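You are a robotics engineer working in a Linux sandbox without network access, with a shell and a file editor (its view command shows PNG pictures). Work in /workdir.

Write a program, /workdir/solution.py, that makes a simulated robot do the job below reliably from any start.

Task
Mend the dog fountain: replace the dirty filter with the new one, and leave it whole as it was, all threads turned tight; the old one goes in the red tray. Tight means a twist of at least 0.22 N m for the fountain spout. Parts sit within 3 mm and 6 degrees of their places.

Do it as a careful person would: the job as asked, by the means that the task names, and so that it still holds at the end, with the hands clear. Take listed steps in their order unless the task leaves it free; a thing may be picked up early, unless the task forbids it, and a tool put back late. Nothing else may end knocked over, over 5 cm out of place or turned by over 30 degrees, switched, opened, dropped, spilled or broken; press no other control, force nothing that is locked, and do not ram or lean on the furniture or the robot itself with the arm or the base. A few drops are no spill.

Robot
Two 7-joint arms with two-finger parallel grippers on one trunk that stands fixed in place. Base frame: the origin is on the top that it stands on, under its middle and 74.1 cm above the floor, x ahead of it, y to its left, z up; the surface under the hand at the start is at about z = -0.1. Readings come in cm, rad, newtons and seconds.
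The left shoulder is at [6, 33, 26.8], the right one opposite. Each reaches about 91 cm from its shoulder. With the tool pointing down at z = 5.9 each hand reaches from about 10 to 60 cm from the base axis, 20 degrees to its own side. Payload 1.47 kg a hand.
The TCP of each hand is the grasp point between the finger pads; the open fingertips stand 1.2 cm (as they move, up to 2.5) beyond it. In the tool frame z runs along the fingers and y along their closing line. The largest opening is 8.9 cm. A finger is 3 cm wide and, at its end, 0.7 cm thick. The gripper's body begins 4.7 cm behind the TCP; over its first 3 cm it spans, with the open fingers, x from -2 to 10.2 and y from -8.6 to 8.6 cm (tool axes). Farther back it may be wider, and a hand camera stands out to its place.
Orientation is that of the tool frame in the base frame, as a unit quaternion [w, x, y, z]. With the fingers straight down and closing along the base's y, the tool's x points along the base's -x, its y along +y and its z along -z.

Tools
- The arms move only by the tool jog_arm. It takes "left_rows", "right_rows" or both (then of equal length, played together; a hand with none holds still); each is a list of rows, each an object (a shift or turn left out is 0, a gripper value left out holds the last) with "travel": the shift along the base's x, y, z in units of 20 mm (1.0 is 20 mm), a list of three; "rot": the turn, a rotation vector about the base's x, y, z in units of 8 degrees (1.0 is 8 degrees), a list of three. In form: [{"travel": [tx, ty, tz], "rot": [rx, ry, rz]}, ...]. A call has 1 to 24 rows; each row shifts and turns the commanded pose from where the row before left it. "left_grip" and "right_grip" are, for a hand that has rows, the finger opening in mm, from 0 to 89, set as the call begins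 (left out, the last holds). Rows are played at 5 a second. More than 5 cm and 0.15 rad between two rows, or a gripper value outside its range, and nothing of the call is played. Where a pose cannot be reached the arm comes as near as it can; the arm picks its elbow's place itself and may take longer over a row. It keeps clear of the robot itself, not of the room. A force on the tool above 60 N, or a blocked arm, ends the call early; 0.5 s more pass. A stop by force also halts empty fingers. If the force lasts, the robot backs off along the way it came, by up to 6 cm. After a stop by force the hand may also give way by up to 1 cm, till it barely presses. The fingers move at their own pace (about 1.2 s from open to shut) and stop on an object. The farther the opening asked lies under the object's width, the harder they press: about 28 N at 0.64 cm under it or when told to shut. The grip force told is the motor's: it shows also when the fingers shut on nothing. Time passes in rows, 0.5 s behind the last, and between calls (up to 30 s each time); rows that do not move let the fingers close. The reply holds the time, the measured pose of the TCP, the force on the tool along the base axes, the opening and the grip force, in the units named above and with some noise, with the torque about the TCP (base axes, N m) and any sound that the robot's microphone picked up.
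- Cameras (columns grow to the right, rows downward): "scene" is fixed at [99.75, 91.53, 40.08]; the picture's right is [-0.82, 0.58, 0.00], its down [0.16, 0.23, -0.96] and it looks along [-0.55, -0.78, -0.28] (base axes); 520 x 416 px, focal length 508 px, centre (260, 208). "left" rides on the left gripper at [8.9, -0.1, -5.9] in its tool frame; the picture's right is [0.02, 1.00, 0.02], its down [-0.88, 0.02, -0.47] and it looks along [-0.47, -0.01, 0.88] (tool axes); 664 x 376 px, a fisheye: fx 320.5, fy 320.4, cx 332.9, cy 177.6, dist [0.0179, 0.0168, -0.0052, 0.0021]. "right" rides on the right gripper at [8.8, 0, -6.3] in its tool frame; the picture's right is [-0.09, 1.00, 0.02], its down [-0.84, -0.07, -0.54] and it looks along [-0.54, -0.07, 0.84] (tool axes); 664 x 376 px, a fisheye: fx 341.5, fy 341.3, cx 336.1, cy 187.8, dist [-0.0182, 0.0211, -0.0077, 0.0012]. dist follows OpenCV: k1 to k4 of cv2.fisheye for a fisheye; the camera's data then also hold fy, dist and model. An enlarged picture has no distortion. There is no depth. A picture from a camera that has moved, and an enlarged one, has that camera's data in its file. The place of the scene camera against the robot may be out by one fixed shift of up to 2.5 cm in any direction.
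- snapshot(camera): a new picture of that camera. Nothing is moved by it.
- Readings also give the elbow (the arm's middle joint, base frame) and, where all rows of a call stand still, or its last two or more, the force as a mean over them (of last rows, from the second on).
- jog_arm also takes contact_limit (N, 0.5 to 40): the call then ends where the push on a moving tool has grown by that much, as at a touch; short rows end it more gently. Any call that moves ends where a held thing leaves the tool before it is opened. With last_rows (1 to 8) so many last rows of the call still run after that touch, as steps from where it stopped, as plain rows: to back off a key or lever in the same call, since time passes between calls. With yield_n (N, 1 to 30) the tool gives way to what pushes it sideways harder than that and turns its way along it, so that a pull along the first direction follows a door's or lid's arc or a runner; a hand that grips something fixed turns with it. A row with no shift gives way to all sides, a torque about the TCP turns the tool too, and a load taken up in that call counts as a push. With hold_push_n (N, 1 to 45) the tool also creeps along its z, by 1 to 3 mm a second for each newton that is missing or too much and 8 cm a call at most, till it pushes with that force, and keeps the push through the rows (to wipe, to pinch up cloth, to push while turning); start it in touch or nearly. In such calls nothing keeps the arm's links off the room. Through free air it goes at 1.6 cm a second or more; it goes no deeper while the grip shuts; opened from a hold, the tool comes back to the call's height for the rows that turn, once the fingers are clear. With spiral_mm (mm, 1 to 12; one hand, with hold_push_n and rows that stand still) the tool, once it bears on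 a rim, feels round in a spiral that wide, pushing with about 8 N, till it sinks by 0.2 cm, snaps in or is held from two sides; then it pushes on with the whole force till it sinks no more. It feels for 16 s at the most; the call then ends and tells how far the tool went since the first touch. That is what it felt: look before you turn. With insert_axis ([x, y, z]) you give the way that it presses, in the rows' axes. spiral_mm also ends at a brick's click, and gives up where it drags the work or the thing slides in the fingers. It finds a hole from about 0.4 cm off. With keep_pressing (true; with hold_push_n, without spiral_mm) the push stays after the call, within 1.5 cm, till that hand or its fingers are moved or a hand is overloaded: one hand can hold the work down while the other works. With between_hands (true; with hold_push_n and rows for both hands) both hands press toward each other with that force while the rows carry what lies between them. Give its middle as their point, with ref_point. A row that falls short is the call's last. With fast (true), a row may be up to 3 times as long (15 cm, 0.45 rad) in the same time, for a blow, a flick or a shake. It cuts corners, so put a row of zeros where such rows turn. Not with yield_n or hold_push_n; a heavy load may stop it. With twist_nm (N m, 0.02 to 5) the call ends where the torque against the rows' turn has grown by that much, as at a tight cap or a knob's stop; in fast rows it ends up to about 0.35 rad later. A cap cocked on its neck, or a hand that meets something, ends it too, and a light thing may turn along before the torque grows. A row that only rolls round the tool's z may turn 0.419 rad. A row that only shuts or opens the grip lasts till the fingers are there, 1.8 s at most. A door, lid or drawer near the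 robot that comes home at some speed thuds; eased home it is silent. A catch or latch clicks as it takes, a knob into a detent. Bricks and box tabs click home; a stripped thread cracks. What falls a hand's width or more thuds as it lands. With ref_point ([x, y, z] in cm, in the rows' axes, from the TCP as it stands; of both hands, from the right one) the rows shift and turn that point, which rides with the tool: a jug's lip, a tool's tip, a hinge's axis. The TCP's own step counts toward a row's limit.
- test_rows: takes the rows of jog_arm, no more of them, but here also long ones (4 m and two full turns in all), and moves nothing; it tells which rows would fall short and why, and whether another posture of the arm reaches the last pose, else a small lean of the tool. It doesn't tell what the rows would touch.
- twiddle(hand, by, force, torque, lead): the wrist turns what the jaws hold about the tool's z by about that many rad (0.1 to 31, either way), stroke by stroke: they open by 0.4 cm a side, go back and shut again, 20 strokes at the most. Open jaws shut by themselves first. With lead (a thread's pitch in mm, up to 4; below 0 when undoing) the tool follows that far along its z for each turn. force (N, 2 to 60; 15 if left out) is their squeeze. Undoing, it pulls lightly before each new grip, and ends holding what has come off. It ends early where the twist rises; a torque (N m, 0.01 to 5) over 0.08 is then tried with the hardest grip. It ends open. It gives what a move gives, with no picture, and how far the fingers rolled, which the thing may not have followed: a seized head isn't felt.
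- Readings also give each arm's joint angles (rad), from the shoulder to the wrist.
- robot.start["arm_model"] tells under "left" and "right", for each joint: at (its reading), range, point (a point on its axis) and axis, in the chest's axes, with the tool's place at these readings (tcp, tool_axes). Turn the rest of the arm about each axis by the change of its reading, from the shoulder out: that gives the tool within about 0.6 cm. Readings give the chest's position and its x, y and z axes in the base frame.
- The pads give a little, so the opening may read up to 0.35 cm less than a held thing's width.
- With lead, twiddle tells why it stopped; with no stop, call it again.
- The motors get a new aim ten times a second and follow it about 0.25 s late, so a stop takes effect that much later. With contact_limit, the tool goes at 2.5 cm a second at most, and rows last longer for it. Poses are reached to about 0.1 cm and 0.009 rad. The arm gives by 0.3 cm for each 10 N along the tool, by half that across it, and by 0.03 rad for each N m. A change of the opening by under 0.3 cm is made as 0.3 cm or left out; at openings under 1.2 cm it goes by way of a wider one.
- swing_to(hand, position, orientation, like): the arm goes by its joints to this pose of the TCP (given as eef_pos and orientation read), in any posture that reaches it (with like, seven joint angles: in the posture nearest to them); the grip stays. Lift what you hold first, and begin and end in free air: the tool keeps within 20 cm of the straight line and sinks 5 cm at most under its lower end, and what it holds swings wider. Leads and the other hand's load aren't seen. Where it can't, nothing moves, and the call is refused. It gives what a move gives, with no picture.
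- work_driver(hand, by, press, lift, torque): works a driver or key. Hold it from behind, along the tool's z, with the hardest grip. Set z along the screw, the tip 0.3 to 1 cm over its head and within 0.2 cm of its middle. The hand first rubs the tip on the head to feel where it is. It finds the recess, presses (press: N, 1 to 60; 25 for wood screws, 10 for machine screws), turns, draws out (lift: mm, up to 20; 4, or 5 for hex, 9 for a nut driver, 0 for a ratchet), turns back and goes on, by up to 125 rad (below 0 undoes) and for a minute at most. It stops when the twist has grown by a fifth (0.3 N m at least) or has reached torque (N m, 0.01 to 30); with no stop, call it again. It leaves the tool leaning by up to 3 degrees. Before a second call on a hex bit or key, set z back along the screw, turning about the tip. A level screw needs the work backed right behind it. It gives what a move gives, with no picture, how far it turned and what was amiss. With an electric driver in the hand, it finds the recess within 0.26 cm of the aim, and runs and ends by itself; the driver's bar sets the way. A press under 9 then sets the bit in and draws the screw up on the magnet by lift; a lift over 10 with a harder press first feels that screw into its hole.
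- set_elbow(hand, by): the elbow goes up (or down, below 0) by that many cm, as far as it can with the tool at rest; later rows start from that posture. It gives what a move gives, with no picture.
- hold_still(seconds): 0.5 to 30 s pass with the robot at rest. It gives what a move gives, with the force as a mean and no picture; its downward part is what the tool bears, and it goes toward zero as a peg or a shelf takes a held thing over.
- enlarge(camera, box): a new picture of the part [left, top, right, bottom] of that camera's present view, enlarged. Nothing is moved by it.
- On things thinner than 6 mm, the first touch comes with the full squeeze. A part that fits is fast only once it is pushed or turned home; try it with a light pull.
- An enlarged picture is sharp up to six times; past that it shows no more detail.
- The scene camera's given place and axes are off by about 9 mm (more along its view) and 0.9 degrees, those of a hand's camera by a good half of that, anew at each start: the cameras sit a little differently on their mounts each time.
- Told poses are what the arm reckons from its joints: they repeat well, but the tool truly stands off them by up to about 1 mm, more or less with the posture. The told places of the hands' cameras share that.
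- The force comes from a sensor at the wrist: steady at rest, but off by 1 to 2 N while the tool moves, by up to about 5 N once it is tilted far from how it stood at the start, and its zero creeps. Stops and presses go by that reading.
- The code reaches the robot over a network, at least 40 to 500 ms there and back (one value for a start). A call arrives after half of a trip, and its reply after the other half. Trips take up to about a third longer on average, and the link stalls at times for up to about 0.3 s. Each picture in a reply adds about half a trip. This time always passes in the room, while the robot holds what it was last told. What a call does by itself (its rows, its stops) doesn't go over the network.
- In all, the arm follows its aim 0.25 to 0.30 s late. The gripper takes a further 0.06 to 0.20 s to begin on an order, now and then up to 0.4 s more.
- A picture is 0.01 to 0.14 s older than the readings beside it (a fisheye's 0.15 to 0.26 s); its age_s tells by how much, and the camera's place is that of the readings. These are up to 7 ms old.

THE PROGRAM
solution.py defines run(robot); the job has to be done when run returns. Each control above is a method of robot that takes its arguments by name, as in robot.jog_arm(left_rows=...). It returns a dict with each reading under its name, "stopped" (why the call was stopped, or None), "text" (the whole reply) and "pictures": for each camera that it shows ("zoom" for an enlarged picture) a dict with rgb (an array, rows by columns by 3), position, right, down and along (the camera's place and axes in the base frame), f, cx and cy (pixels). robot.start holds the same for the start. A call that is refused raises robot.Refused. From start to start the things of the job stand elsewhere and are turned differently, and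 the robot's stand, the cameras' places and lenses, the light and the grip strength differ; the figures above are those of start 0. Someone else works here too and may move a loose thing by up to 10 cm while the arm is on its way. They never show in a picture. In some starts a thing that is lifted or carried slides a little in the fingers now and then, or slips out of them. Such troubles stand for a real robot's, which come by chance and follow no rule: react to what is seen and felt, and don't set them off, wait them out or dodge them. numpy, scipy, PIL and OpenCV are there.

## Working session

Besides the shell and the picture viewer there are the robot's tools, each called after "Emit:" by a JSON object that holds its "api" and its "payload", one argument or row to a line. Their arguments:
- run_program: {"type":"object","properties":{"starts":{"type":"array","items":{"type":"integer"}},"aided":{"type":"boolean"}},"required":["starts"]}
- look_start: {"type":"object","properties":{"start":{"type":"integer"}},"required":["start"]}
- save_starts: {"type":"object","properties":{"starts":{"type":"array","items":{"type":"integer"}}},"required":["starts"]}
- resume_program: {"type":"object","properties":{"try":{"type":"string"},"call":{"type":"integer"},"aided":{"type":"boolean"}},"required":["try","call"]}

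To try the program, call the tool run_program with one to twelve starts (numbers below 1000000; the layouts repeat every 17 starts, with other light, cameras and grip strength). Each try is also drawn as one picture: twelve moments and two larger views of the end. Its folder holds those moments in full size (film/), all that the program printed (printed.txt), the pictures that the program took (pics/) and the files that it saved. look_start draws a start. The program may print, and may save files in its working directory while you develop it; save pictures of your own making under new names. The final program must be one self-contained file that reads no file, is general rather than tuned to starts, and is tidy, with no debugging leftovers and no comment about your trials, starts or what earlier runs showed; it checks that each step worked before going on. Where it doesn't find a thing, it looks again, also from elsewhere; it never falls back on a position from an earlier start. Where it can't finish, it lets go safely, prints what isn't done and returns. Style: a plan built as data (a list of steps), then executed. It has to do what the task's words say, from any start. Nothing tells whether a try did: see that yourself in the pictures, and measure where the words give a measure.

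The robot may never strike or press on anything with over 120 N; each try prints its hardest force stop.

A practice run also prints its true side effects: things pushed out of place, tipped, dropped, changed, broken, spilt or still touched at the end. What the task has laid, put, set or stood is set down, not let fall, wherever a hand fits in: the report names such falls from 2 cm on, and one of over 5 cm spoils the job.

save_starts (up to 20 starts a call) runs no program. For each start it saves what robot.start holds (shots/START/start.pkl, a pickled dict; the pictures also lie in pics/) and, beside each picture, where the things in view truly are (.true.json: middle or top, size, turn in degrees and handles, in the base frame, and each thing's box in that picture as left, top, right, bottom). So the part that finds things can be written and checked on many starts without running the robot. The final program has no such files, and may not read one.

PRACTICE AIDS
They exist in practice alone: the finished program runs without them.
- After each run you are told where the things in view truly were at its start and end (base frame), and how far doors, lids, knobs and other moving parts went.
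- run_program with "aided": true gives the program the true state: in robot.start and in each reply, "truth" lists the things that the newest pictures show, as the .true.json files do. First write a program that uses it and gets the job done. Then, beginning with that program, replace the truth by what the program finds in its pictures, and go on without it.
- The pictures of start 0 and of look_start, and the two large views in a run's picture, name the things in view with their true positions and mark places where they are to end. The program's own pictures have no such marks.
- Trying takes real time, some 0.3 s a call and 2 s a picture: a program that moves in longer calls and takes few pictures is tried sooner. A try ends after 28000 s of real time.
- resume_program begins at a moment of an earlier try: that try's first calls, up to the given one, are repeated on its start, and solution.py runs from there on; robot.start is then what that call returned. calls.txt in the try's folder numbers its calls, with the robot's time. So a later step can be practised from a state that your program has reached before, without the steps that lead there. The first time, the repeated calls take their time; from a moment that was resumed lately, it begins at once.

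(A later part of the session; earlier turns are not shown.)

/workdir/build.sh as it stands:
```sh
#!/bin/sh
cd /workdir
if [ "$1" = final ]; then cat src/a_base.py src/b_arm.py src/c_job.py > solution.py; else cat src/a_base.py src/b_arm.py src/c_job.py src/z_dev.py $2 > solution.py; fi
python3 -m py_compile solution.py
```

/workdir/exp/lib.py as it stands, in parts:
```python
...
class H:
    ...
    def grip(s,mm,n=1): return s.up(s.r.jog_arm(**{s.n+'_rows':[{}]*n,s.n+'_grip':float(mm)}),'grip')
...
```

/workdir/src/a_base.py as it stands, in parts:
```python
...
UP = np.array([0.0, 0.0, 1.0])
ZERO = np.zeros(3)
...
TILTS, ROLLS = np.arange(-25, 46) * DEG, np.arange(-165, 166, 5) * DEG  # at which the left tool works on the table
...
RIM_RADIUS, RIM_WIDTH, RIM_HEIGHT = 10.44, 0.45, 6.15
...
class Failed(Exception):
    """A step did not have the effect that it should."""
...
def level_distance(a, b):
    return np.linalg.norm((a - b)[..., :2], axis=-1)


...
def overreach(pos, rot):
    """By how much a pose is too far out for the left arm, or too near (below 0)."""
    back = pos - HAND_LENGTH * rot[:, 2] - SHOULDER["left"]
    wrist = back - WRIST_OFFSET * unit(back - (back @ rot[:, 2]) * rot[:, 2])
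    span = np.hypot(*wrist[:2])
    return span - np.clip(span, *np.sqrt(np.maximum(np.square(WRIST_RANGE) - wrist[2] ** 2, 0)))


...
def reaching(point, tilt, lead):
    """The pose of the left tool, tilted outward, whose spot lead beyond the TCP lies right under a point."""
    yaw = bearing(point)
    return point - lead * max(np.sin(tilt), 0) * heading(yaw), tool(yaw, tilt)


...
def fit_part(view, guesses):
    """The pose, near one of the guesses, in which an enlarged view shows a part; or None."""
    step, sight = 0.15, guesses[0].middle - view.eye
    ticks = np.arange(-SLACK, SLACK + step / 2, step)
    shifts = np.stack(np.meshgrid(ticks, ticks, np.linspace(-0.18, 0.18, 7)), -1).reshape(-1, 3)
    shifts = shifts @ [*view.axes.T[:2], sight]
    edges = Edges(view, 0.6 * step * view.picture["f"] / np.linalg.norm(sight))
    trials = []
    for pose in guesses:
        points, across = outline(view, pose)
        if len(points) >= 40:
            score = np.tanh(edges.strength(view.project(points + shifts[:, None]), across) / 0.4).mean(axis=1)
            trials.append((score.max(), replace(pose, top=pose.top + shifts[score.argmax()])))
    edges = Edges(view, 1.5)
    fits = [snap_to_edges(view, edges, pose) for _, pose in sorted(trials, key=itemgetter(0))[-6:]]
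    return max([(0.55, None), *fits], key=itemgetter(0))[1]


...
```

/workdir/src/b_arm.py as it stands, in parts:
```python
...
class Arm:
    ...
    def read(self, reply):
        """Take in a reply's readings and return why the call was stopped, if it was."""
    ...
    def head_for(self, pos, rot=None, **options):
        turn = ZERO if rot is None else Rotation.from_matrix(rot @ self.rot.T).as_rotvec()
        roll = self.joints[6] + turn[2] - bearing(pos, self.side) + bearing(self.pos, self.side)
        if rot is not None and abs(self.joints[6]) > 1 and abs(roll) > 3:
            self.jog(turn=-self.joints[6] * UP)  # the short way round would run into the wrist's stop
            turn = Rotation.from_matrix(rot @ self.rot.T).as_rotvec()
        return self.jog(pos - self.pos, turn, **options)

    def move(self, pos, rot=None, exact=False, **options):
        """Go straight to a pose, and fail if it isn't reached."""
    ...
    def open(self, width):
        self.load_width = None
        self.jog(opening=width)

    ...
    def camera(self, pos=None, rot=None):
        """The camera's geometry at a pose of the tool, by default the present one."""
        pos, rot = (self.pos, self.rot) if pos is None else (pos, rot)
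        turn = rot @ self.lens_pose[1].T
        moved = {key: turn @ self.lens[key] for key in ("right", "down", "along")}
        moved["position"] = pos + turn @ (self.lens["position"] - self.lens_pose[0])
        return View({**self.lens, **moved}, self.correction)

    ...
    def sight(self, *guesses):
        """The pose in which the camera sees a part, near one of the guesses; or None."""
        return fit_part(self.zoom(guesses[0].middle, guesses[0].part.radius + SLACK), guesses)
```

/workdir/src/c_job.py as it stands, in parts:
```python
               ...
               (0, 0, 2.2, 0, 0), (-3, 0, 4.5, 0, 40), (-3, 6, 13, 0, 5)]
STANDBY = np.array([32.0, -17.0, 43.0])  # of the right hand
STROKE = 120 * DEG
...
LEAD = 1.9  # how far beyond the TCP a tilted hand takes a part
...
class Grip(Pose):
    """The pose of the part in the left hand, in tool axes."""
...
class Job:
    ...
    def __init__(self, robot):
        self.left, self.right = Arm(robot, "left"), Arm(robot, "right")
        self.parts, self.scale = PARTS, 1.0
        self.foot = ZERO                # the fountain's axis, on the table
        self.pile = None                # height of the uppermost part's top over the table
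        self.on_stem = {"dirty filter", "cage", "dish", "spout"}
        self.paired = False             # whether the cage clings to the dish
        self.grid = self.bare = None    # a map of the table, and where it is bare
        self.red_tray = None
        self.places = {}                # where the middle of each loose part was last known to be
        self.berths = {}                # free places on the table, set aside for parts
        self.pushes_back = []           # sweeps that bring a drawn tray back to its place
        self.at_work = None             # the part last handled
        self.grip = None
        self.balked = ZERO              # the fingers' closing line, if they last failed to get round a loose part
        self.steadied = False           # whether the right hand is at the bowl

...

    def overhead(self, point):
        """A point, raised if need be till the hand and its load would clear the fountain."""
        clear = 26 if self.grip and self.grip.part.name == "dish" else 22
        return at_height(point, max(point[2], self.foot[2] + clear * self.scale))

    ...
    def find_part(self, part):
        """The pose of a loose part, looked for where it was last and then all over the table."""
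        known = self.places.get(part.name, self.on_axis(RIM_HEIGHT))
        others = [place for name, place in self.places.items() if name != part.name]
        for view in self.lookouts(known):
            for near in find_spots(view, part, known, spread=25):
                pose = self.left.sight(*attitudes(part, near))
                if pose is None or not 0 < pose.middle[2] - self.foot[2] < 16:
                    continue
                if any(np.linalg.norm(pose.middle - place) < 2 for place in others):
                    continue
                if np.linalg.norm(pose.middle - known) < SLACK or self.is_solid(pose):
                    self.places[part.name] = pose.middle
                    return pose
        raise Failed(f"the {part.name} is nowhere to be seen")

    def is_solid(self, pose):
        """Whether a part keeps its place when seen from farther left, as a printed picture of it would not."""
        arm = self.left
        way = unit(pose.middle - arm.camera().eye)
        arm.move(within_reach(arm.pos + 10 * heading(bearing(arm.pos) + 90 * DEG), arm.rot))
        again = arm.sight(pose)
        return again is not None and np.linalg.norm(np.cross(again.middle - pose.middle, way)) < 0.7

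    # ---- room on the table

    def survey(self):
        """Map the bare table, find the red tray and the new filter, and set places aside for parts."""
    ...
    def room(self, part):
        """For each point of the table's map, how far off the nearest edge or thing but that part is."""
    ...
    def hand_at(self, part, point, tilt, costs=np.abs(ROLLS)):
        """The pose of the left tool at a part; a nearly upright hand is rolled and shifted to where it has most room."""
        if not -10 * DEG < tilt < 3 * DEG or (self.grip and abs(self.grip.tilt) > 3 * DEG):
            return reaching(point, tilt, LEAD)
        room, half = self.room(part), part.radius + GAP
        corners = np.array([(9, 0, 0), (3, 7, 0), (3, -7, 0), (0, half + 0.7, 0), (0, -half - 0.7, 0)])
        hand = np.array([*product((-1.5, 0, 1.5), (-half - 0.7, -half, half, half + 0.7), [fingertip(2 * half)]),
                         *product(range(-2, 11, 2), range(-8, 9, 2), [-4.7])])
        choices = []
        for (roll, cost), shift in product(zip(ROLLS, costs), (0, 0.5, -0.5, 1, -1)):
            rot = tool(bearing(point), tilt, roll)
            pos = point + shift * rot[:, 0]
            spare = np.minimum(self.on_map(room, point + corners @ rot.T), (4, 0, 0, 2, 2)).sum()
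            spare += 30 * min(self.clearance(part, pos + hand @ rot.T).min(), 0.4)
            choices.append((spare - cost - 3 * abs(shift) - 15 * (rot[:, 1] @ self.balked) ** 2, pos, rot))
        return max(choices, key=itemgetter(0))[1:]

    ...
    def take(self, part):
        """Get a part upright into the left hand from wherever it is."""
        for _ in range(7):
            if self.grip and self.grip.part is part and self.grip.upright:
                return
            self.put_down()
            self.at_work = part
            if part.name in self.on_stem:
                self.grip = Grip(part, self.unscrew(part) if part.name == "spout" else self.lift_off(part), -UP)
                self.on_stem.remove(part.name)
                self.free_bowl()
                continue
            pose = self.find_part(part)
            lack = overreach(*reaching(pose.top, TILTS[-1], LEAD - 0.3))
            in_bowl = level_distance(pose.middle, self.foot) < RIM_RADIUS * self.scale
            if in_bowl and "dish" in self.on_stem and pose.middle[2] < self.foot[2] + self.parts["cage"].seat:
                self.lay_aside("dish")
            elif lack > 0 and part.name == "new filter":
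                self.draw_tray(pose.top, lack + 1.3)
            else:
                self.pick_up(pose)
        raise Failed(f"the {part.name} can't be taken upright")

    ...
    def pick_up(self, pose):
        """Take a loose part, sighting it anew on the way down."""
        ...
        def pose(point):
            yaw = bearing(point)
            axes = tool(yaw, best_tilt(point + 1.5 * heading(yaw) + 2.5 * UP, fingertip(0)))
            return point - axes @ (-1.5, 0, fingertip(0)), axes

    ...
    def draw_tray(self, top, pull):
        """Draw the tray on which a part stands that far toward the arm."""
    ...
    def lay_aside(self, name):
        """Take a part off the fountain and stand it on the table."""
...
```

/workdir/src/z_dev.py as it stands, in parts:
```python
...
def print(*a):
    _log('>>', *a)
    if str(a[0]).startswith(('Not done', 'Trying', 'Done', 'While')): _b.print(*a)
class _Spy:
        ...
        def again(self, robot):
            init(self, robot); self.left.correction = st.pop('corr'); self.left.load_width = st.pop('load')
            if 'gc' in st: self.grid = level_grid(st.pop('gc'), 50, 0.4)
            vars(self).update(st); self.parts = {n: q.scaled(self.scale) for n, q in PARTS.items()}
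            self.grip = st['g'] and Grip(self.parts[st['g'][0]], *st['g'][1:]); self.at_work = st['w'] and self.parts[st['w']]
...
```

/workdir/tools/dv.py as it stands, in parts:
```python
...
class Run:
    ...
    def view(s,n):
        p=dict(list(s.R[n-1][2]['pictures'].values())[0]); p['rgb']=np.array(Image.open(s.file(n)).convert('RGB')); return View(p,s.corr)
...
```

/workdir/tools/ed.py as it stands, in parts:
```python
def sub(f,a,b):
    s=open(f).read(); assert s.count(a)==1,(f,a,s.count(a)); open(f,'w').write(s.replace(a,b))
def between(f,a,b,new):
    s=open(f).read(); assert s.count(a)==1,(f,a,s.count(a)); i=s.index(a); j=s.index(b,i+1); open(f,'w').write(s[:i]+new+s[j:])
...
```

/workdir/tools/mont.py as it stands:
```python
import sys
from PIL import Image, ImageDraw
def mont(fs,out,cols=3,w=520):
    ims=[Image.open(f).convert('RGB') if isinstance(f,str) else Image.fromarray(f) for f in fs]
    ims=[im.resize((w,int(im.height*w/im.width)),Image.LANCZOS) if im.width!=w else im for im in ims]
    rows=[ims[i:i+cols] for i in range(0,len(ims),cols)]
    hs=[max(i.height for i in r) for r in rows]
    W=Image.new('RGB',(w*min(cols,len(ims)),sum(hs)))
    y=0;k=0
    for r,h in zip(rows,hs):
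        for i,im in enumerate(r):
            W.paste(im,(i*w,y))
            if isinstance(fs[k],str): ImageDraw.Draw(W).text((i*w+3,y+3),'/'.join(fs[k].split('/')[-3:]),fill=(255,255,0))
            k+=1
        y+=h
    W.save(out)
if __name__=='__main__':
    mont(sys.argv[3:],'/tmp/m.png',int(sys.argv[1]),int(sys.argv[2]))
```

```bash
cd /workdir && sed -n '421,$p' src/c_job.py; cat src/z_dev.py; cat exp/e15.py
```

```text
            arm.close_on(2 * part.radius)
            above = part.above
        if stuck or arm.touch(way * UP, 25 if snug else 6, step=0.5):
            raise Failed(f"the {part.name} sticks on the stem")
        return above * UP

    def grip_pose(self, pose):
        """The pose of the left tool for taking a loose part; a lying one is best taken with its top to the camera."""
        part = pose.part
        if abs(pose.axis[2]) > 0.7:
            point = pose.middle + (part.height / 2 + part.above) * UP
            return self.hand_at(part, point, best_tilt(point, LEAD))
        point = pose.middle + 1.3 * UP
        skew = np.arccos(heading(bearing(point) + ROLLS) @ unit(at_height(pose.axis, 0)))
        return self.hand_at(part, point, best_tilt(point, LEAD), 5 * skew + 30 * np.sin(2 * skew) ** 2)

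    def pick_up(self, pose):
        """Take a loose part, sighting it anew on the way down."""
        arm, part = self.left, pose.part
        pos, rot = self.grip_pose(pose)
        self.travel(within_reach(pos + 7 * UP, rot), rot, opening=2 * (part.radius + GAP))
        pose = arm.sight(pose)
        if pose is None:
            raise Failed(f"the {part.name} is no longer where it was")
        pos, rot = self.grip_pose(pose)
        arm.move(within_reach(pos + 5 * UP, rot), rot)
        self.balked = rot[:, 1]
        arm.move(pos, rot, exact=True, step=0.5, contact_limit=5)
        self.balked = ZERO
        arm.close_on(part.height if abs(pose.axis @ rot[:, 1]) > 0.8 else 2 * part.radius)
        self.grip = Grip(part, (pose.top - arm.pos) @ arm.rot, pose.axis @ arm.rot)
        del self.places[part.name]
        if part.name == "dish" and pose.top[2] < self.foot[2] + part.height + 2:
            self.paired = False
        arm.move(within_reach(arm.pos + 4 * UP, rot))

    # ---- a tray that stands too far off

    def rake(self, start, end):
        """Sweep the rear corner of the shut fingertips along the ground, to slide a tray by its rim."""
        arm = self.left

        def pose(point):
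            yaw = bearing(point)
            axes = tool(yaw, best_tilt(point + 1.5 * heading(yaw) + 2.5 * UP, fingertip(0)))
            return point - axes @ (-1.5, 0, fingertip(0)), axes

        pos, rot = pose(start)
        self.travel(within_reach(pos + 8 * UP, rot), rot, opening=0)
        arm.move(within_reach(pos + 1.5 * UP, rot))
        if not arm.touch(pos - UP - arm.pos, 3, step=0.2):
            raise Failed("the fingers met no ground")
        arm.jog(0.15 * UP)
        pos, rot = pose(end + (arm.pos[2] - pos[2]) * UP)
        arm.head_for(pos, rot, step=0.4, contact_limit=20)
        arm.move(within_reach(arm.pos + 8 * UP, rot))
        arm.open(7)

    def draw_tray(self, top, pull):
        """Draw the tray on which a part stands that far toward the arm."""
        if self.on_map(self.bare, top[None]).any():
            raise Failed("the part is out of reach")
        outward = heading(bearing(top))
        foot = at_height(top, self.foot[2] + TRAY_FLOOR)
        grid = level_grid(foot, 24, MAP_STEP)
        floor = bare_ground([self.look_at(top, 32)], grid, foot, 4, 6)
        along, aside = (grid - foot) @ outward, (grid - foot) @ np.cross(UP, outward)
        fit = ((ndimage.distance_transform_edt(floor) * MAP_STEP > 2.2) & (np.abs(aside) > 6)
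               & (level_distance(grid, SHOULDER["left"]) < level_distance(top, SHOULDER["left"]) - pull))
        if not fit.any():
            raise Failed("the tray is out of reach")
        spot = best_point(grid, 100 * fit - np.abs(aside - aside[floor].mean()) - 0.3 * along)
        corners = cv2.boxPoints(cv2.minAreaRect(grid[floor][:, :2].astype(np.float32)))
        edge = spot
        while cv2.pointPolygonTest(corners, edge[:2].tolist(), True) > 0.3:
            edge = edge - 0.1 * outward
        self.rake(spot, edge - pull * outward)
        edge = at_height(edge, self.foot[2])
        self.pushes_back.append((edge - (pull + 5.5) * outward, edge - 3.2 * outward))

    def return_tray(self):
        while self.pushes_back:
            self.rake(*self.pushes_back[-1])
            self.pushes_back.pop()

    # ---- putting parts down

    def check_grip(self):
        """See how the held part now sits in the fingers."""
        arm, grip = self.left, self.grip
        expected = Pose(grip.part, arm.pos + arm.rot @ grip.top, arm.rot @ grip.axis)
        view = arm.zoom(expected.middle, grip.part.radius + SLACK)
        pose = fit_part(view, [expected])
        if pose:
            self.grip = Grip(grip.part, (pose.top - view.eye + arm.camera().eye - arm.pos) @ arm.rot, pose.axis @ arm.rot)

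    def let_go(self):
        """Open the left fingers and draw them back."""
        arm, self.grip = self.left, None
        arm.open(arm.width + 1.6)
        arm.move(within_reach(arm.pos + 7 * UP, arm.rot))

    def set_down(self, place):
        """Lower the held part onto a place, and let it go once it stands there."""
        arm, part = self.left, self.grip.part
        props = [self.parts["cage"].height, 0.0] if part.name == "dish" else [0.0]
        top = place + (part.height + props[0]) * UP
        _, rot = self.hand_at(part, top, best_tilt(top, LEAD, self.grip.tilt))
        self.travel(within_reach(top + 6 * UP - rot @ self.grip.top, rot), rot)
        self.check_grip()
        for prop in props:
            high = arm.land(place[2] + prop + part.height - (rot @ self.grip.top)[2], 3)
            if high > -1.3:
                break
        if not -1.3 < high < 1.0:
            raise Failed(f"the {part.name} finds no level place to stand")
        self.places[part.name] = arm.pos + arm.rot @ self.grip.middle
        if part.name == "dish":
            self.paired = prop > 0
            if self.paired:
                self.on_stem.discard("cage")
        self.let_go()

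    def ease_down(self):
        """Lower whatever is held till it touches, and let it go."""
        arm, grip = self.left, self.grip
        if grip:
            arm.push_down(self.foot[2], 3, step=0.15)
            self.places[grip.part.name] = arm.pos + arm.rot @ grip.middle
            self.let_go()

    def put_down(self):
        """Put whatever is held on a free place; what isn't upright comes to rest a quarter turn farther on."""
        grip = self.grip
        if grip and grip.upright:
            self.choose_berth(grip.part)
            self.set_down(self.berths[grip.part.name])
        elif grip:
            place = self.choose_lane(grip.part)
            steep, flat = tool(bearing(place)), tool(bearing(place) - FLAT, FLAT)
            pos = place + 7 * UP - flat @ grip.middle
            self.travel(within_reach(self.overhead(pos), steep), steep)
            self.left.move(self.overhead(pos), flat)
            self.left.move(pos, step=0.5, contact_limit=5)
            self.ease_down()

    def lay_aside(self, name):
        """Take a part off the fountain and stand it on the table."""
        if name == "cage" and self.paired:
            return
        part = self.parts[name]
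        self.take(part)
        try:
            self.set_down(self.berths[name])
        except Failed:
            self.bare[level_distance(self.grid, self.berths[name]) < 1] = False
            self.choose_berth(part)
            raise

    def discard(self, name):
        """Take a part off the fountain and stand it in the red tray."""
        self.take(self.parts[name])
        self.find_red_tray()
        self.set_down(at_height(self.red_tray, self.foot[2] + TRAY_FLOOR))
        self.find_red_tray()
        if level_distance(self.red_tray, self.places[name]) > 3.5:
            raise Failed(f"the {name} is not in the red tray")

    # ---- building the fountain up

    def put_on_stem(self):
        """Thread the held part onto the stem and lower it till it bears."""
        arm, part = self.left, self.grip.part
        depth = part.height + (self.parts["cage"].height if part.name == "dish" and self.paired else 0)
        stem = STEM_HEIGHT * self.scale
        self.find_bowl()
        self.travel(self.on_axis(stem + depth + 2) - self.stem_tool() @ self.grip.top, self.stem_tool())
        self.check_grip()
        offset = self.stem_tool() @ self.grip.top
        arm.move(self.on_axis(stem + depth + 0.5) - offset, self.stem_tool(), exact=True)
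        snug = part.name == "new filter"
        entered = self.foot[2] + stem + (0 if part.name == "cage" else part.height) - 0.8 - offset[2]
        if not arm.push_down(entered - 0.5 * snug, 18 if snug else 7, step=0.15):
            arm.jog(rest=2, hold_push_n=max(part.push, 10), spiral_mm=3, insert_axis=[0, 0, -1])
            if arm.pos[2] > entered + 0.15:
                raise Failed(f"the {part.name} does not find the stem")
        rest = part.seat + (THREAD if part.name == "spout" else 0)
        high = arm.land(self.foot[2] + rest - offset[2], part.push)
        if not (snug or -1.3 < high < 1.5):
            raise Failed(f"the {part.name} does not come to rest at its height")
        self.on_stem.add(part.name)
        if part.name == "dish":
            self.on_stem.add("cage")
        self.let_go()

    def feel_top(self, part):
        """Press down along the stem with the fingertips; return how far over a part's seat they bear."""
        opening = part.radius + 0.5
        seat = part.seat + fingertip(opening)
        self.find_bowl()
        self.travel(self.on_axis(STEM_HEIGHT * self.scale + 9), self.stem_tool(), opening=opening)
        high = self.left.land(self.foot[2] + seat, part.push)
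        self.pile = part.seat + high
        self.let_go()
        return high

    def fit(self, name):
        """Put a part on the fountain, and make sure that it sits at its height."""
        if name == "cage" and self.paired:
            return
        part = self.parts[name]
        if name not in self.on_stem:
            self.take(part)
            below = {"dish": None if self.paired else "cage", "spout": "dish"}.get(name)
            if below and below not in self.on_stem:
                self.lay_aside(name)
                self.fit(below)
                self.take(part)
            self.put_on_stem()
        high = self.feel_top(part)
        if not -0.35 < high < 0.35 + (THREAD if name == "spout" else 0):
            raise Failed(f"the {name} sits {high:.1f} cm off its height")

    def tighten(self, name):
        """Screw the spout down till it resists a twist well above what counts as tight."""
        arm, spout = self.left, self.parts[name]
        if name not in self.on_stem:
            self.fit(name)
        self.steady_bowl()
        start = tool(bearing(self.foot, "right") + STROKE / 2)
        self.reach_round(spout, self.pile, start)

        def resists(angle, twist, arc):
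            sink = PITCH * angle / (2 * np.pi)
            arm.move(self.on_axis(self.pile + 0.1), start, arc=0.3)
            arm.close_on(2 * spout.radius)
            stopped = arm.jog(-2.5 * sink * UP, -angle * UP, arc=arc, twist_nm=twist)
            arm.open(2 * spout.radius + 1.2)
            self.pile = max(self.pile - sink, spout.seat)
            return "torque" in (stopped or "")

        tight = any(resists(STROKE, 0.28, 0.14) for _ in range(20))
        resists(70 * DEG, 0.42, 0.055)
        tight = tight and any(resists(40 * DEG, 0.3, 0.03) for _ in range(3))
        arm.move(arm.pos + 4 * UP)
        pose = arm.sight(Pose(spout, self.on_axis(spout.seat), UP))
        if pose is None:
            raise Failed("the spout is not seen on the stem")
        self.pile = pose.top[2] - self.foot[2]
        if self.pile > spout.seat + 0.35:
            self.free_bowl()
            self.take(spout)
            raise Failed("the spout's thread did not take")
        if not tight:
            raise Failed("the spout is not tight")
        self.free_bowl()

    # ---- mishaps

    def recover(self):
        """Get both hands clear after a mishap, and find out whether the part at work is on the stem."""
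        arm, part = self.left, self.at_work
        spot = arm.pos
        if not (self.grip and arm.load_width):
            if self.grip:
                self.places[part.name] = at_height(spot, self.foot[2] + RIM_HEIGHT)
            self.grip = None
            arm.open(max(arm.width + 1.2, 4))
        arm.head_for(within_reach(self.overhead(spot), arm.rot), step=0.5, contact_limit=8)
        self.free_bowl()
        self.raise_hands()
        if part and not self.grip and level_distance(spot, self.foot) < 3:
            if -0.35 < self.feel_top(part) < (7 if "filter" in part.name else 1.5):
                self.on_stem.add(part.name)
                self.places.pop(part.name, None)
            else:
                self.on_stem.discard(part.name)

    def give_up(self):
        """Put down what is held and take the hands away, as far as that can be done."""
        for action in (self.recover, self.put_down, self.raise_hands):
            try:
                action()
            except (Failed, self.left.robot.Refused) as trouble:
                print(f"While letting go: {trouble}")


PLAN = [
    ("raise the hands", Job.raise_hands),
    ("find the fountain", Job.find_fountain),
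    ("survey the table", Job.survey),
    ("unscrew the spout", Job.lay_aside, "spout"),
    ("take the dish off", Job.lay_aside, "dish"),
    ("take the cage off", Job.lay_aside, "cage"),
    ("put the dirty filter in the red tray", Job.discard, "dirty filter"),
    ("fit the new filter", Job.fit, "new filter"),
    ("fit the cage", Job.fit, "cage"),
    ("fit the dish", Job.fit, "dish"),
    ("fit the spout", Job.fit, "spout"),
    ("screw the spout tight", Job.tighten, "spout"),
    ("push the parts tray back if it was drawn", Job.return_tray),
    ("take the hands away", Job.raise_hands),
]
ATTEMPTS = 8


def run(robot):
    job = Job(robot)
    for index, (wording, action, *arguments) in enumerate(PLAN):
        for attempt in range(ATTEMPTS):
            try:
                if attempt:
                    job.recover()
                action(job, *arguments)
                break
            except (Failed, robot.Refused) as trouble:
                print(f"Trying to {wording}: {trouble}")
        else:
            job.give_up()
            print("Not done:", "; ".join(step[0] for step in PLAN[index:]))
            return
    print("Done: the new filter is in, the spout is tight and the old filter is in the red tray.")


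# ======== development wrapper ========
import time as _t, base64 as _64, zlib as _z, builtins as _b, functools as _f, pickle as _p, traceback as _tb
np.set_printoptions(precision=2, suppress=True, linewidth=200)
_LOG = open('log.txt', 'w'); _REC = []; _STATES = []; RESUME = None; _DEPTH = [0]
def _log(*a): _b.print(*a, file=_LOG, flush=True)
def print(*a):
    _log('>>', *a)
    if str(a[0]).startswith(('Not done', 'Trying', 'Done', 'While')): _b.print(*a)
class _Spy:
    def __init__(s, r): s._r = r; s.start = r.start; s.Refused = r.Refused; s.n = 0; s.T = {}
    def __getattr__(s, name):
        def call(**k):
            t0 = _t.time()
            try: r = getattr(s._r, name)(**k)
            except s.Refused as e:
                _log('REFUSED', name, e); raise
            s.n += 1; r['wall'] = None; k['wall'] = _t.time() - t0
            _REC.append((name, k, {a: ({c: {x: y for x, y in p.items() if x != 'rgb'} for c, p in b.items()} if a == 'pictures' else b) for a, b in r.items()}))
            side = 'right' if 'right_rows' in k or k.get('hand') == 'right' else 'left'
            opt = {a: (round(b, 2) if isinstance(b, float) else b) for a, b in k.items() if not a.endswith('rows') and a not in ('wall', 'position', 'orientation', 'like', 'hand', 'box')}
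            if side + '_eef_pos' in r:
                extra = {a: str(b)[:150] for a, b in r.items() if b and not a.startswith(('left', 'right', 'chest', 'stopped in', 'stops so')) and a not in ('text', 'truth', 'pictures', 'time')}
                _log(s.n, r['time'], name[:3], side[0], opt or '', r[side + '_eef_pos'], 'F', r[side + '_wrist_force'], 'Mz', r[side + '_moment'][2], 'w', r[side + '_width'], 'q', np.round(r[side + '_joint angles'], 1), extra or '')
            else: _log(s.n, name, opt)
            for t in r.get('truth') or []:
                key = (t.get('centre') or t.get('top'), t.get('tilt'), t.get('yaw'), t.get('foot_top_z'))
                old = s.T.get(t['name'])
                if (old is None or np.abs(np.subtract(old[0], key[0])).max() > 0.15 or abs((old[1] or 0) - (key[1] or 0)) > 1 or abs((old[2] or 0) - (key[2] or 0)) > 3) and any(w in t['name'] for w in ('fountain', 'filter', 'dish', 'tray')):
                    s.T[t['name']] = key; _log('      T', t['name'], *key)
            return r
        return call
def _trace(f):
    @_f.wraps(f)
    def g(self, *a, **k):
        if not _DEPTH[0]:
            st = {a: b for a, b in vars(self).items() if a not in ('left', 'right', 'parts', 'grid', 'robot', 'grip', 'at_work')}; st['g'] = self.grip and (self.grip.part.name, self.grip.top, self.grip.axis); st['w'] = self.at_work and self.at_work.name; st['corr'] = self.left.correction; st['load'] = self.left.load_width
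            if getattr(self, 'grid', None) is not None: st['gc'] = self.grid.reshape(-1, 3).mean(0)
            _STATES.append((self.left.robot.n, f.__name__, a, _p.dumps(st)))
        _log('  ' * _DEPTH[0] + '==', f.__name__, *[getattr(x, 'name', x) for x in a if isinstance(x, (str, Part))]); _DEPTH[0] += 1
        try:
            r = f(self, *a, **k)
            if f.__name__ in ('feel_top', 'choose_lane'): _log('>>', f.__name__, np.round(r[0] if isinstance(r, tuple) else r, 2))
            if f.__name__ == 'check_grip': _log('>> grip', self.grip.top, round(self.grip.tilt / DEG, 1))
            if f.__name__ == 'survey': _log('>> berths', self.berths, self.places, self.red_tray)
            return r
        finally:
            _DEPTH[0] -= 1
            if f.__name__ in ('measure_bowl', 'find_bowl'): _log('   foot', self.foot, 'scale %.3f' % self.scale, 'corr', list(np.round(self.left.correction, 5).tolist()) if f.__name__ == 'measure_bowl' else '')
    return g
for _n, _v in list(vars(Job).items()):
    if callable(_v) and not _n.startswith('_') and _n not in ('on_axis', 'overhead', 'stem_tool', 'hand_at', 'choose_berth', 'travel', 'straighten', 'top_of_held', 'lookouts', 'sight_bowl', 'look_at', 'depth_of', 'room', 'free_roll', 'grip_pose', 'clearance', 'on_map'): setattr(Job, _n, _trace(_v))
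PLAN = [tuple(getattr(Job, x.__name__) if callable(x) else x for x in s) for s in PLAN]
_fit, _snap, _SUP = fit_part, snap_to_edges, []
def snap_to_edges(*a):
    r = _snap(*a); _SUP.append(r[0]); return r
def fit_part(view, guesses):
    _SUP.clear(); r = _fit(view, guesses); _log('>> fit', guesses[0].part.name, len(guesses), 'guess', guesses[0].middle, 'sup %.2f' % max(_SUP + [0]), *([r.middle, r.axis] if r else ['NONE'])); return r
_run = run
def run(robot):
    spy = _Spy(robot)
    if RESUME:
        skip, blob = RESUME; del PLAN[:skip]; st = _p.loads(_z.decompress(_64.b64decode(blob)))
        spy.start = dict(spy.hold_still(seconds=0.5)); pic = spy.snapshot(camera='left')['pictures']['left']; spy.start['pictures'] = {'left': pic, 'right': pic}
        init = Job.__init__
        def again(self, robot):
            init(self, robot); self.left.correction = st.pop('corr'); self.left.load_width = st.pop('load')
            if 'gc' in st: self.grid = level_grid(st.pop('gc'), 50, 0.4)
            vars(self).update(st); self.parts = {n: q.scaled(self.scale) for n, q in PARTS.items()}
            self.grip = st['g'] and Grip(self.parts[st['g'][0]], *st['g'][1:]); self.at_work = st['w'] and self.parts[st['w']]
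        Job.__init__ = again
    try: _run(spy)
    except Exception: _log(_tb.format_exc()); _b.print(_tb.format_exc()[-400:])
    finally: _p.dump(_REC, open('rec.pkl', 'wb')); _p.dump([(n, f, [str(x) for x in a], b) for n, f, a, b in _STATES], open('states.pkl', 'wb'))

_travel = Job.travel; _DROPS = {}
def _t2(self, pos, rot, **o):
    arm = self.left
    if self.grip and self.grip.upright and level_distance(pos, arm.pos) > 8:
        if not _DROPS:
            rng = _DROPS['rng'] = np.random.default_rng(int(abs(self.foot[0]) * 1000) + SEED)
            _DROPS['todo'] = [('spout', int(rng.random() < 0.3)), [('cage', 0), ('cage', 1), ('dirty filter', 0), ('new filter', 1), ('dish', 0), ('dish', 1)][rng.choice(6, p=[.2, .2, .2, .2, .1, .1])]]
        key = (self.grip.part.name, int(level_distance(arm.pos, self.foot) > 3))
        if key in _DROPS['todo']:
            _DROPS['todo'].remove(key)
            arm.move(within_reach(self.overhead(arm.pos), arm.rot))
            way = at_height(pos, arm.pos[2]) - arm.pos
            arm.move(within_reach(arm.pos + _DROPS['rng'].uniform(0.1, 0.6) * way, arm.rot))
            _log('>> DROP', key, arm.pos); _b.print('DROP', key)
            arm.jog(unit(way) * 6, step=2, opening=arm.width + 0.6, rest=4); arm.jog(opening=0, rest=4)
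    return _travel(self, pos, rot, **o)
Job.travel = _t2; SEED = 0
```

```bash
cd /workdir && cat tools/ed.py; cat tools/lg.sh; cat tools/ev.sh; cat tools/around.sh; ls runs | tail -30; cat tools/dv.py
```

```text
def sub(f,a,b):
    s=open(f).read(); assert s.count(a)==1,(f,a,s.count(a)); open(f,'w').write(s.replace(a,b))
def between(f,a,b,new):
    s=open(f).read(); assert s.count(a)==1,(f,a,s.count(a)); i=s.index(a); j=s.index(b,i+1); open(f,'w').write(s[:i]+new+s[j:])
A,B,C,Z=['/workdir/src/%s.py'%n for n in ('a_base','b_arm','c_job','z_dev')]
#!/bin/sh
# lg.sh run from to : log lines of calls from..to
awk -v a=$2 -v b=$3 '/^[0-9]+ /{n=$1} n>=a&&n<=b' /workdir/runs/$1/log.txt | sed "s/np.float64//g; s/array//g; s/{'stopped': .stopped in \(row [0-9]*\) (left hand): \(.\{22\}\).*/STOP \1 \2/; s/'contact_limit': /c/; s/'left_grip': /g/; s/ Mz [-0-9.]*//; s/, / /g" | if [ -z "$4" ]; then sed 's/ q \[[^]]*\]//'; else cat; fi | cut -c1-170
#!/bin/sh
# ev.sh run [lines] [k]: events from the k-th DROP on
awk -v k=${3:-1} '/^[0-9]+ /{n=$1} /DROP/{c++} c>=k&&(/>> /||/ T /||/stopped/){print n, $0}' /workdir/runs/$1/log.txt | grep -v "scrap\|T red\|>> grip" | sed "s/np.float64//g; s/{'stopped': .stopped in \(row [0-9]*\) (left hand): \(.\{22\}\).*/STOP/; s/'contact_limit': /c/; s/'left_grip': /g/; s/ Mz [-0-9.]*//; s/, / /g; s/  */ /g; s/ q \[[^]]*\]//" | cut -c1-125 | head -${2:-30}
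#!/bin/sh
# around.sh run before after [k]: log round the k-th "Trying"
n=$(awk -v k=${4:-1} '/^[0-9]+ /{n=$1} />> Try/{c++; if(c==k){print n; exit}}' /workdir/runs/$1/log.txt); /workdir/tools/lg.sh $1 $((n-$2)) $((n+$3)) $5 | cut -c1-140
028_start2
028_start4
028_start5
028_start6
028_start7
028_start9
029_start0
029_start1
029_start10
029_start11
029_start2
029_start3
029_start4
029_start5
029_start6
029_start7
029_start8
029_start9
030_start1
030_start10
030_start12
030_start13
030_start14
030_start15
030_start16
030_start2
030_start3
030_start5
030_start7
030_start8
import sys,pickle,json,re,glob; sys.path[:0]=['/workdir/tools']
from PIL import Image
from mont import mont
exec(''.join(open(f'/workdir/src/{n}.py').read() for n in ('a_base','b_arm','c_job')))
np.set_printoptions(precision=2,suppress=True,linewidth=200)
class Run:
    def __init__(s,name):
        s.d=f'/workdir/runs/{name}' if not name.startswith('/') else name; s.log=open(s.d+'/log.txt').read(); s.R=pickle.load(open(s.d+'/rec.pkl','rb'))
        m=re.findall(r'foot \[(.*?)\] scale (\S+) corr (\[.*\])',s.log)
        if m: s.foot=np.array(m[-1][0].split(),float); s.scale=float(m[-1][1]); s.corr=np.array(eval(m[-1][2]))
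        else: s.corr=np.zeros(6)
        s.files=sorted([f for f in glob.glob(s.d+'/pics/*.png') if '/000_' not in f],key=lambda f:int(f.split('/')[-1].split('_')[0])); s.shots=[i+1 for i,c in enumerate(s.R) if c[2].get('pictures')]; s.files=s.files[-len(s.shots):]
    def file(s,n): return s.files[s.shots.index(n)]
    def view(s,n):
        p=dict(list(s.R[n-1][2]['pictures'].values())[0]); p['rgb']=np.array(Image.open(s.file(n)).convert('RGB')); return View(p,s.corr)
    def truth(s,n):
        T={}
        for c in s.R[:n]:
            for t in c[2].get('truth') or []: T[t['name']]=t
        return T
    def pose(s,n):
        r=[c[2] for c in s.R[:n] if 'left_eef_pos' in c[2]][-1]
        return np.array(r['left_eef_pos']),Rotation.from_quat(np.roll(r['left_orientation'],-1)).as_matrix()
```

```bash
cd /workdir && cp -r src /tmp/src_030 && python3 - <<'E'
exec(open('tools/ed.py').read())
sub(C,'STANDBY = np.array([32.0, -17.0, 43.0])','STANDBY = np.array([37.0, -33.0, 43.0])')
sub(C,'for action in (self.recover, self.put_down, self.raise_hands):','for action in (self.recover, self.put_down, self.ease_down, self.raise_hands):')
sub(A,'max([(0.55, None), *fits]','max([(0.6, None), *fits]')
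sub(C,'''        again = arm.sight(pose)
        return again is not None and np.linalg.norm(np.cross(again.middle - pose.middle, way)) < 0.7
''','''        again = arm.sight(pose)
        if again is None:
            return False
        shift = again.middle - pose.middle
        return np.linalg.norm(np.cross(shift, way)) < 0.7 and abs(shift @ way) < 3
''')
E
grep -h ">> fit" runs/0{28,29,30}_*/log.txt | grep -v NONE | sed 's/>> fit \([a-z]* *[a-z]*\) \([0-9]*\) guess.*sup \([0-9.]*\).*/\1 \2 \3/' | awk '{k=$1" "($(NF-1)==1?"one":"many"); b=int($NF*20)/20; h[k" "b]++} END{for(k in h) print k,h[k]}' | sort | awk '{k=$1" "$2; if(k!=p){printf "\n%s:",k; p=k} printf " %s=%s",$3,$4}'
```

```text
cage many: 0.75=1 0.9=2 0.95=3 1=10
cage one: 0.75=1 0.9=1 0.95=11 1=22
dirty many: 0.55=2 0.6=1 0.7=1 0.8=2 0.85=3 0.9=2 0.95=7 1=1
dirty one: 0.55=1 0.8=2 0.85=4 0.9=14 0.95=16 1=2
dish many: 0.55=2 0.6=8 0.65=6 0.7=3 0.75=4 0.8=8 0.85=6 0.9=3
dish one: 0.7=3 0.8=2 0.85=38 0.9=20 0.95=1
new many: 0.55=1 0.8=1 0.85=1 0.9=6 0.95=2 1=23
new one: 0.6=1 0.75=1 0.8=2 0.85=5 0.9=9 0.95=8 1=29
spout many: 0.55=41 0.6=30 0.65=37 0.7=34 0.75=24 0.8=7 0.85=4 0.9=14 0.95=8 1=37
spout one: 0.55=7 0.6=6 0.65=5 0.7=7 0.75=6 0.8=2 0.85=2 0.9=35 0.95=158 1=74
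```

View /workdir/start0/pics/000_scene.png

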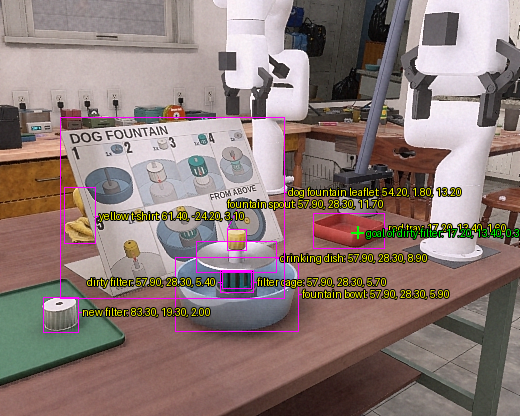

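```bash
cd /workdir && cat > /tmp/chk.py <<'E'
import glob,re,numpy as np,collections
names={'spout':'fountain spout','dish':'drinking dish','cage':'filter cage','dirty filter':'dirty filter','new filter':'new filter'}
H=collections.defaultdict(list)
for f in sorted(glob.glob('runs/02[89]_*/log.txt')+glob.glob('runs/030_*/log.txt')):
    T={}; ctx=''
    for l in open(f):
        m=re.match(r'\s+T (.*?) \[(.*?)\]',l)
        if m: T[m[1]]=np.array(m[2].split(','),float)
        m=re.match(r'\s*== (\w+)',l)
        if m: ctx=m[1]
        m=re.match(r'>> fit ([a-z ]+) (\d+) guess \[.*?\] sup (\S+) (?:\[(.*?)\]|NONE)',l)
        if m and m[4] and names[m[1]] in T:
            p=np.array(m[4].split(),float); e=np.linalg.norm(p-T[names[m[1]]])
            H[m[1],ctx,e<3.5].append(float(m[3]))
for k in sorted(H):
    v=sorted(H[k]); print(k,len(v),v[:5] if k[2] else v[-6:])
E
python3 /tmp/chk.py
```

```text
('cage', 'check_grip', np.True_) 16 [0.97, 0.98, 0.98, 0.99, 0.99]
('cage', 'find_part', np.False_) 1 [0.77]
('cage', 'find_part', np.True_) 15 [0.9, 0.93, 0.96, 0.97, 0.99]
('cage', 'is_solid', np.True_) 4 [0.91, 1.0, 1.0, 1.0]
('cage', 'pick_up', np.True_) 12 [0.77, 0.97, 0.97, 0.98, 0.99]
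('cage', 'roomiest', np.True_) 3 [1.0, 1.0, 1.0]
('dirty filter', 'check_grip', np.True_) 18 [0.86, 0.87, 0.89, 0.91, 0.92]
('dirty filter', 'find_part', np.False_) 1 [0.57]
('dirty filter', 'find_part', np.True_) 12 [0.81, 0.83, 0.85, 0.86, 0.87]
('dirty filter', 'is_solid', np.True_) 3 [0.8, 0.8, 0.98]
('dirty filter', 'look_down_at', np.False_) 5 [0.57, 0.64, 0.7, 0.95, 0.95]
('dirty filter', 'look_down_at', np.True_) 5 [0.57, 0.94, 0.94, 1.0, 1.0]
('dirty filter', 'pick_up', np.True_) 4 [0.9, 0.96, 0.98, 0.98]
('dirty filter', 'roomiest', np.True_) 10 [0.87, 0.9, 0.92, 0.92, 0.93]
('dish', 'check_grip', np.False_) 1 [0.89]
('dish', 'check_grip', np.True_) 36 [0.85, 0.85, 0.86, 0.86, 0.86]
('dish', 'find_part', np.False_) 8 [0.61, 0.61, 0.61, 0.61, 0.62, 0.71]
('dish', 'find_part', np.True_) 30 [0.61, 0.64, 0.69, 0.69, 0.69]
('dish', 'is_solid', np.False_) 1 [0.63]
('dish', 'is_solid', np.True_) 2 [0.71, 0.86]
('dish', 'look_down_at', np.True_) 1 [0.87]
('dish', 'pick_up', np.True_) 12 [0.72, 0.73, 0.86, 0.86, 0.87]
('dish', 'roomiest', np.True_) 13 [0.83, 0.83, 0.87, 0.88, 0.88]
('new filter', 'check_grip', np.False_) 1 [0.96]
('new filter', 'check_grip', np.True_) 16 [0.85, 0.91, 0.91, 0.92, 0.93]
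('new filter', 'find_part', np.False_) 1 [0.55]
('new filter', 'find_part', np.True_) 40 [0.8, 0.85, 0.92, 0.93, 0.93]
('new filter', 'is_solid', np.True_) 5 [0.64, 0.75, 0.84, 0.85, 1.0]
('new filter', 'look_down_at', np.True_) 3 [1.0, 1.0, 1.0]
('new filter', 'pick_up', np.True_) 22 [0.84, 0.87, 0.87, 0.88, 0.92]
('new filter', 'roomiest', np.True_) 1 [1.0]
('spout', 'check_grip', np.False_) 1 [0.94]
('spout', 'check_grip', np.True_) 28 [0.91, 0.91, 0.91, 0.91, 0.92]
('spout', 'find_part', np.False_) 35 [0.84, 0.85, 0.88, 0.92, 0.93, 1.0]
('spout', 'find_part', np.True_) 46 [0.73, 0.77, 0.81, 0.82, 0.88]
('spout', 'gauge_camera', np.True_) 168 [0.92, 0.92, 0.93, 0.93, 0.94]
('spout', 'is_solid', np.False_) 136 [0.93, 0.93, 0.93, 0.93, 0.93, 0.97]
('spout', 'is_solid', np.True_) 19 [0.6, 0.61, 0.68, 0.69, 0.69]
('spout', 'look_down_at', np.False_) 30 [0.75, 0.75, 0.76, 0.76, 0.93, 1.0]
('spout', 'look_down_at', np.True_) 14 [0.7, 0.7, 0.72, 0.73, 0.74]
('spout', 'pick_up', np.True_) 30 [0.63, 0.68, 0.73, 0.74, 0.93]
('spout', 'reach_round', np.False_) 1 [0.96]
('spout', 'reach_round', np.True_) 8 [0.93, 0.94, 0.95, 0.96, 0.96]
('spout', 'roomiest', np.False_) 1 [0.99]
('spout', 'roomiest', np.True_) 21 [0.96, 0.96, 0.96, 0.96, 0.96]
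```

```bash
cd /workdir && diff /tmp/src_030/c_job.py src/c_job.py; diff /tmp/src_030/a_base.py src/a_base.py; for r in 030_start14 030_start15 030_start1; do echo == $r; grep -c "" runs/$r/log.txt; cat runs/$r/printed.txt | cut -c1-150 | head -14; done
```

```text
10c10
< STANDBY = np.array([32.0, -17.0, 43.0])  # of the right hand
---
> STANDBY = np.array([37.0, -33.0, 43.0])  # of the right hand
236c236,239
<         return again is not None and np.linalg.norm(np.cross(again.middle - pose.middle, way)) < 0.7
---
>         if again is None:
>             return False
>         shift = again.middle - pose.middle
>         return np.linalg.norm(np.cross(shift, way)) < 0.7 and abs(shift @ way) < 3
701c704
<         for action in (self.recover, self.put_down, self.raise_hands):
---
>         for action in (self.recover, self.put_down, self.ease_down, self.raise_hands):
335c335
<     return max([(0.55, None), *fits], key=itemgetter(0))[1]
---
>     return max([(0.6, None), *fits], key=itemgetter(0))[1]
== 030_start14
531
DROP ('new filter', 1)
Trying to fit the new filter: the part slipped out of the fingers
Trying to fit the new filter: the part slipped out of the fingers
Trying to fit the new filter: the left hand did not get to its place (stopped in row 8 (left hand): the force on the tool changed by as much as was as
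Trying to fit the new filter: the left hand did not get to its place (stopped in row 9 (left hand): the force on the tool changed by as much as was as
Trying to fit the new filter: the left hand did not get to its place (stopped in row 10 (left hand): the force on the tool changed by as much as was a
Trying to fit the new filter: the left hand did not get to its place (stopped in row 11 (left hand): the force on the tool changed by as much as was a
Trying to fit the new filter: the left hand did not get to its place (stopped in row 9 (left hand): the force on the tool changed by as much as was as
Trying to fit the new filter: the left hand did not get to its place (stopped in row 10 (left hand): the force on the tool changed by as much as was a
Not done: fit the new filter; fit the cage; fit the dish; fit the spout; screw the spout tight; push the parts tray back if it was drawn; take the han
== 030_start15
800
DROP ('new filter', 1)
Trying to fit the new filter: the part slipped out of the fingers
DROP ('spout', 1)
Trying to fit the spout: the part slipped out of the fingers
Trying to fit the spout: the left hand did not get to its place (stopped in row 6 (left hand): the force on the tool changed by as much as was asked; 
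Trying to fit the spout: the left hand did not get to its place (stopped in row 6 (left hand): the force on the tool changed by as much as was asked; 
Trying to fit the spout: the left hand did not get to its place (stopped in row 6 (left hand): the force on the tool changed by as much as was asked; 
Trying to fit the spout: the left hand did not get to its place (stopped in row 6 (left hand): the force on the tool changed by as much as was asked; 
Trying to fit the spout: the left hand did not get to its place (stopped in row 7 (left hand): the force on the tool changed by as much as was asked; 
Trying to fit the spout: the left hand did not get to its place (stopped in row 6 (left hand): the force on the tool changed by as much as was asked; 
Trying to fit the spout: the left hand did not get to its place (stopped in row 6 (left hand): the force on the tool changed by as much as was asked; 
Not done: fit the spout; screw the spout tight; push the parts tray back if it was drawn; take the hands away
== 030_start1
839
DROP ('spout', 0)
Trying to unscrew the spout: the part slipped out of the fingers
Trying to unscrew the spout: the spout is nowhere to be seen
Trying to unscrew the spout: the spout is nowhere to be seen
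Trying to unscrew the spout: the spout is nowhere to be seen
Trying to unscrew the spout: the spout is nowhere to be seen
Trying to unscrew the spout: the spout is nowhere to be seen
Trying to unscrew the spout: the spout is no longer where it was
Trying to unscrew the spout: the left hand did not get to its place (stopped in row 9 (left hand): the force on the tool changed by as much as was ask
Not done: unscrew the spout; take the dish off; take the cage off; put the dirty filter in the red tray; fit the new filter; fit the cage; fit the dis
```

```bash
cd /workdir && python3 - <<'E'
exec(open('tools/ed.py').read())
sub(C,'''        self.balked = ZERO              # the fingers' closing line, if they last failed to get round a loose part
''','''        self.balked = []                # ways in which the hand faced when it failed to get round a loose part
''')
sub(C,'''            choices.append((spare - cost - 3 * abs(shift) - 15 * (rot[:, 1] @ self.balked) ** 2, pos, rot))
''','''            spare -= sum(15 * (rot[:, 0] @ way) ** 8 + 5 * (rot[:, 0] @ way) for way in self.balked)
            choices.append((spare - cost - 3 * abs(shift), pos, rot))
''')
sub(C,'''        self.balked = rot[:, 1]
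        arm.move(pos, rot, exact=True, step=0.5, contact_limit=5)
        self.balked = ZERO
''','''        if arm.head_for(pos, rot, step=0.5, contact_limit=5):
            if arm.pos[2] > pos[2] + 0.8:
                self.balked.append(rot[:, 0])
                raise Failed(f"the fingers don't get round the {part.name}")
            pos = arm.pos + 0.2 * UP
        self.balked.clear()
        arm.move(pos, rot)
''')
sub(C,'''        """The pose of a loose part, looked for where it was last and then all over the table."""''','''        """The pose of a loose part, looked for where it was last and then all over the table; or None."""''')
sub(C,'''                    return pose
        raise Failed(f"the {part.name} is nowhere to be seen")
''','''                    return pose
        return None
''')
between(C,'''            lack = overreach(*reaching(pose.top, TILTS[-1], LEAD - 0.3))''','''        raise Failed(f"the {part.name} can't be taken upright")''','''            if "dish" in self.on_stem and (pose is None or self.in_bowl(pose.middle)):
                self.lay_aside("dish")
                continue
            if pose is None:
                raise Failed(f"the {part.name} is nowhere to be seen")
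            lack = overreach(*reaching(pose.top, TILTS[-1], LEAD - 0.3))
            if lack > 0 and part.name == "new filter":
                self.draw_tray(pose.top, lack + 1.3)
            else:
                self.pick_up(pose)
''')
sub(C,'''    def overhead(self, point):''','''    def in_bowl(self, point):
        low = point[2] < self.foot[2] + self.parts["cage"].seat
        return low and level_distance(point, self.foot) < RIM_RADIUS * self.scale

    def overhead(self, point):''')
sub(Z,"'on_axis', 'overhead',","'on_axis', 'in_bowl', 'overhead',")
E
./build.sh; awk 'length>120{print FILENAME": "FNR": "length}' src/a_base.py src/b_arm.py src/c_job.py
```

```text
src/c_job.py: 305: 121
src/c_job.py: 529: 122
```

```bash
cd /workdir && python3 - <<'E'
exec(open('tools/ed.py').read())
sub(C,'"""The pose of the left tool at a part; a nearly upright hand is rolled and shifted to where it has most room."""','"""The left tool\'s pose at a part; a nearly upright hand is rolled and shifted to where it has most room."""')
sub(C,'''            self.grip = Grip(grip.part, (pose.top - view.eye + arm.camera().eye - arm.pos) @ arm.rot, pose.axis @ arm.rot)
''','''            top = pose.top - view.eye + arm.camera().eye - arm.pos
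            self.grip = Grip(grip.part, top @ arm.rot, pose.axis @ arm.rot)
''')
E
./build.sh; cp -r src src_v031
```

```text
(no output)
```

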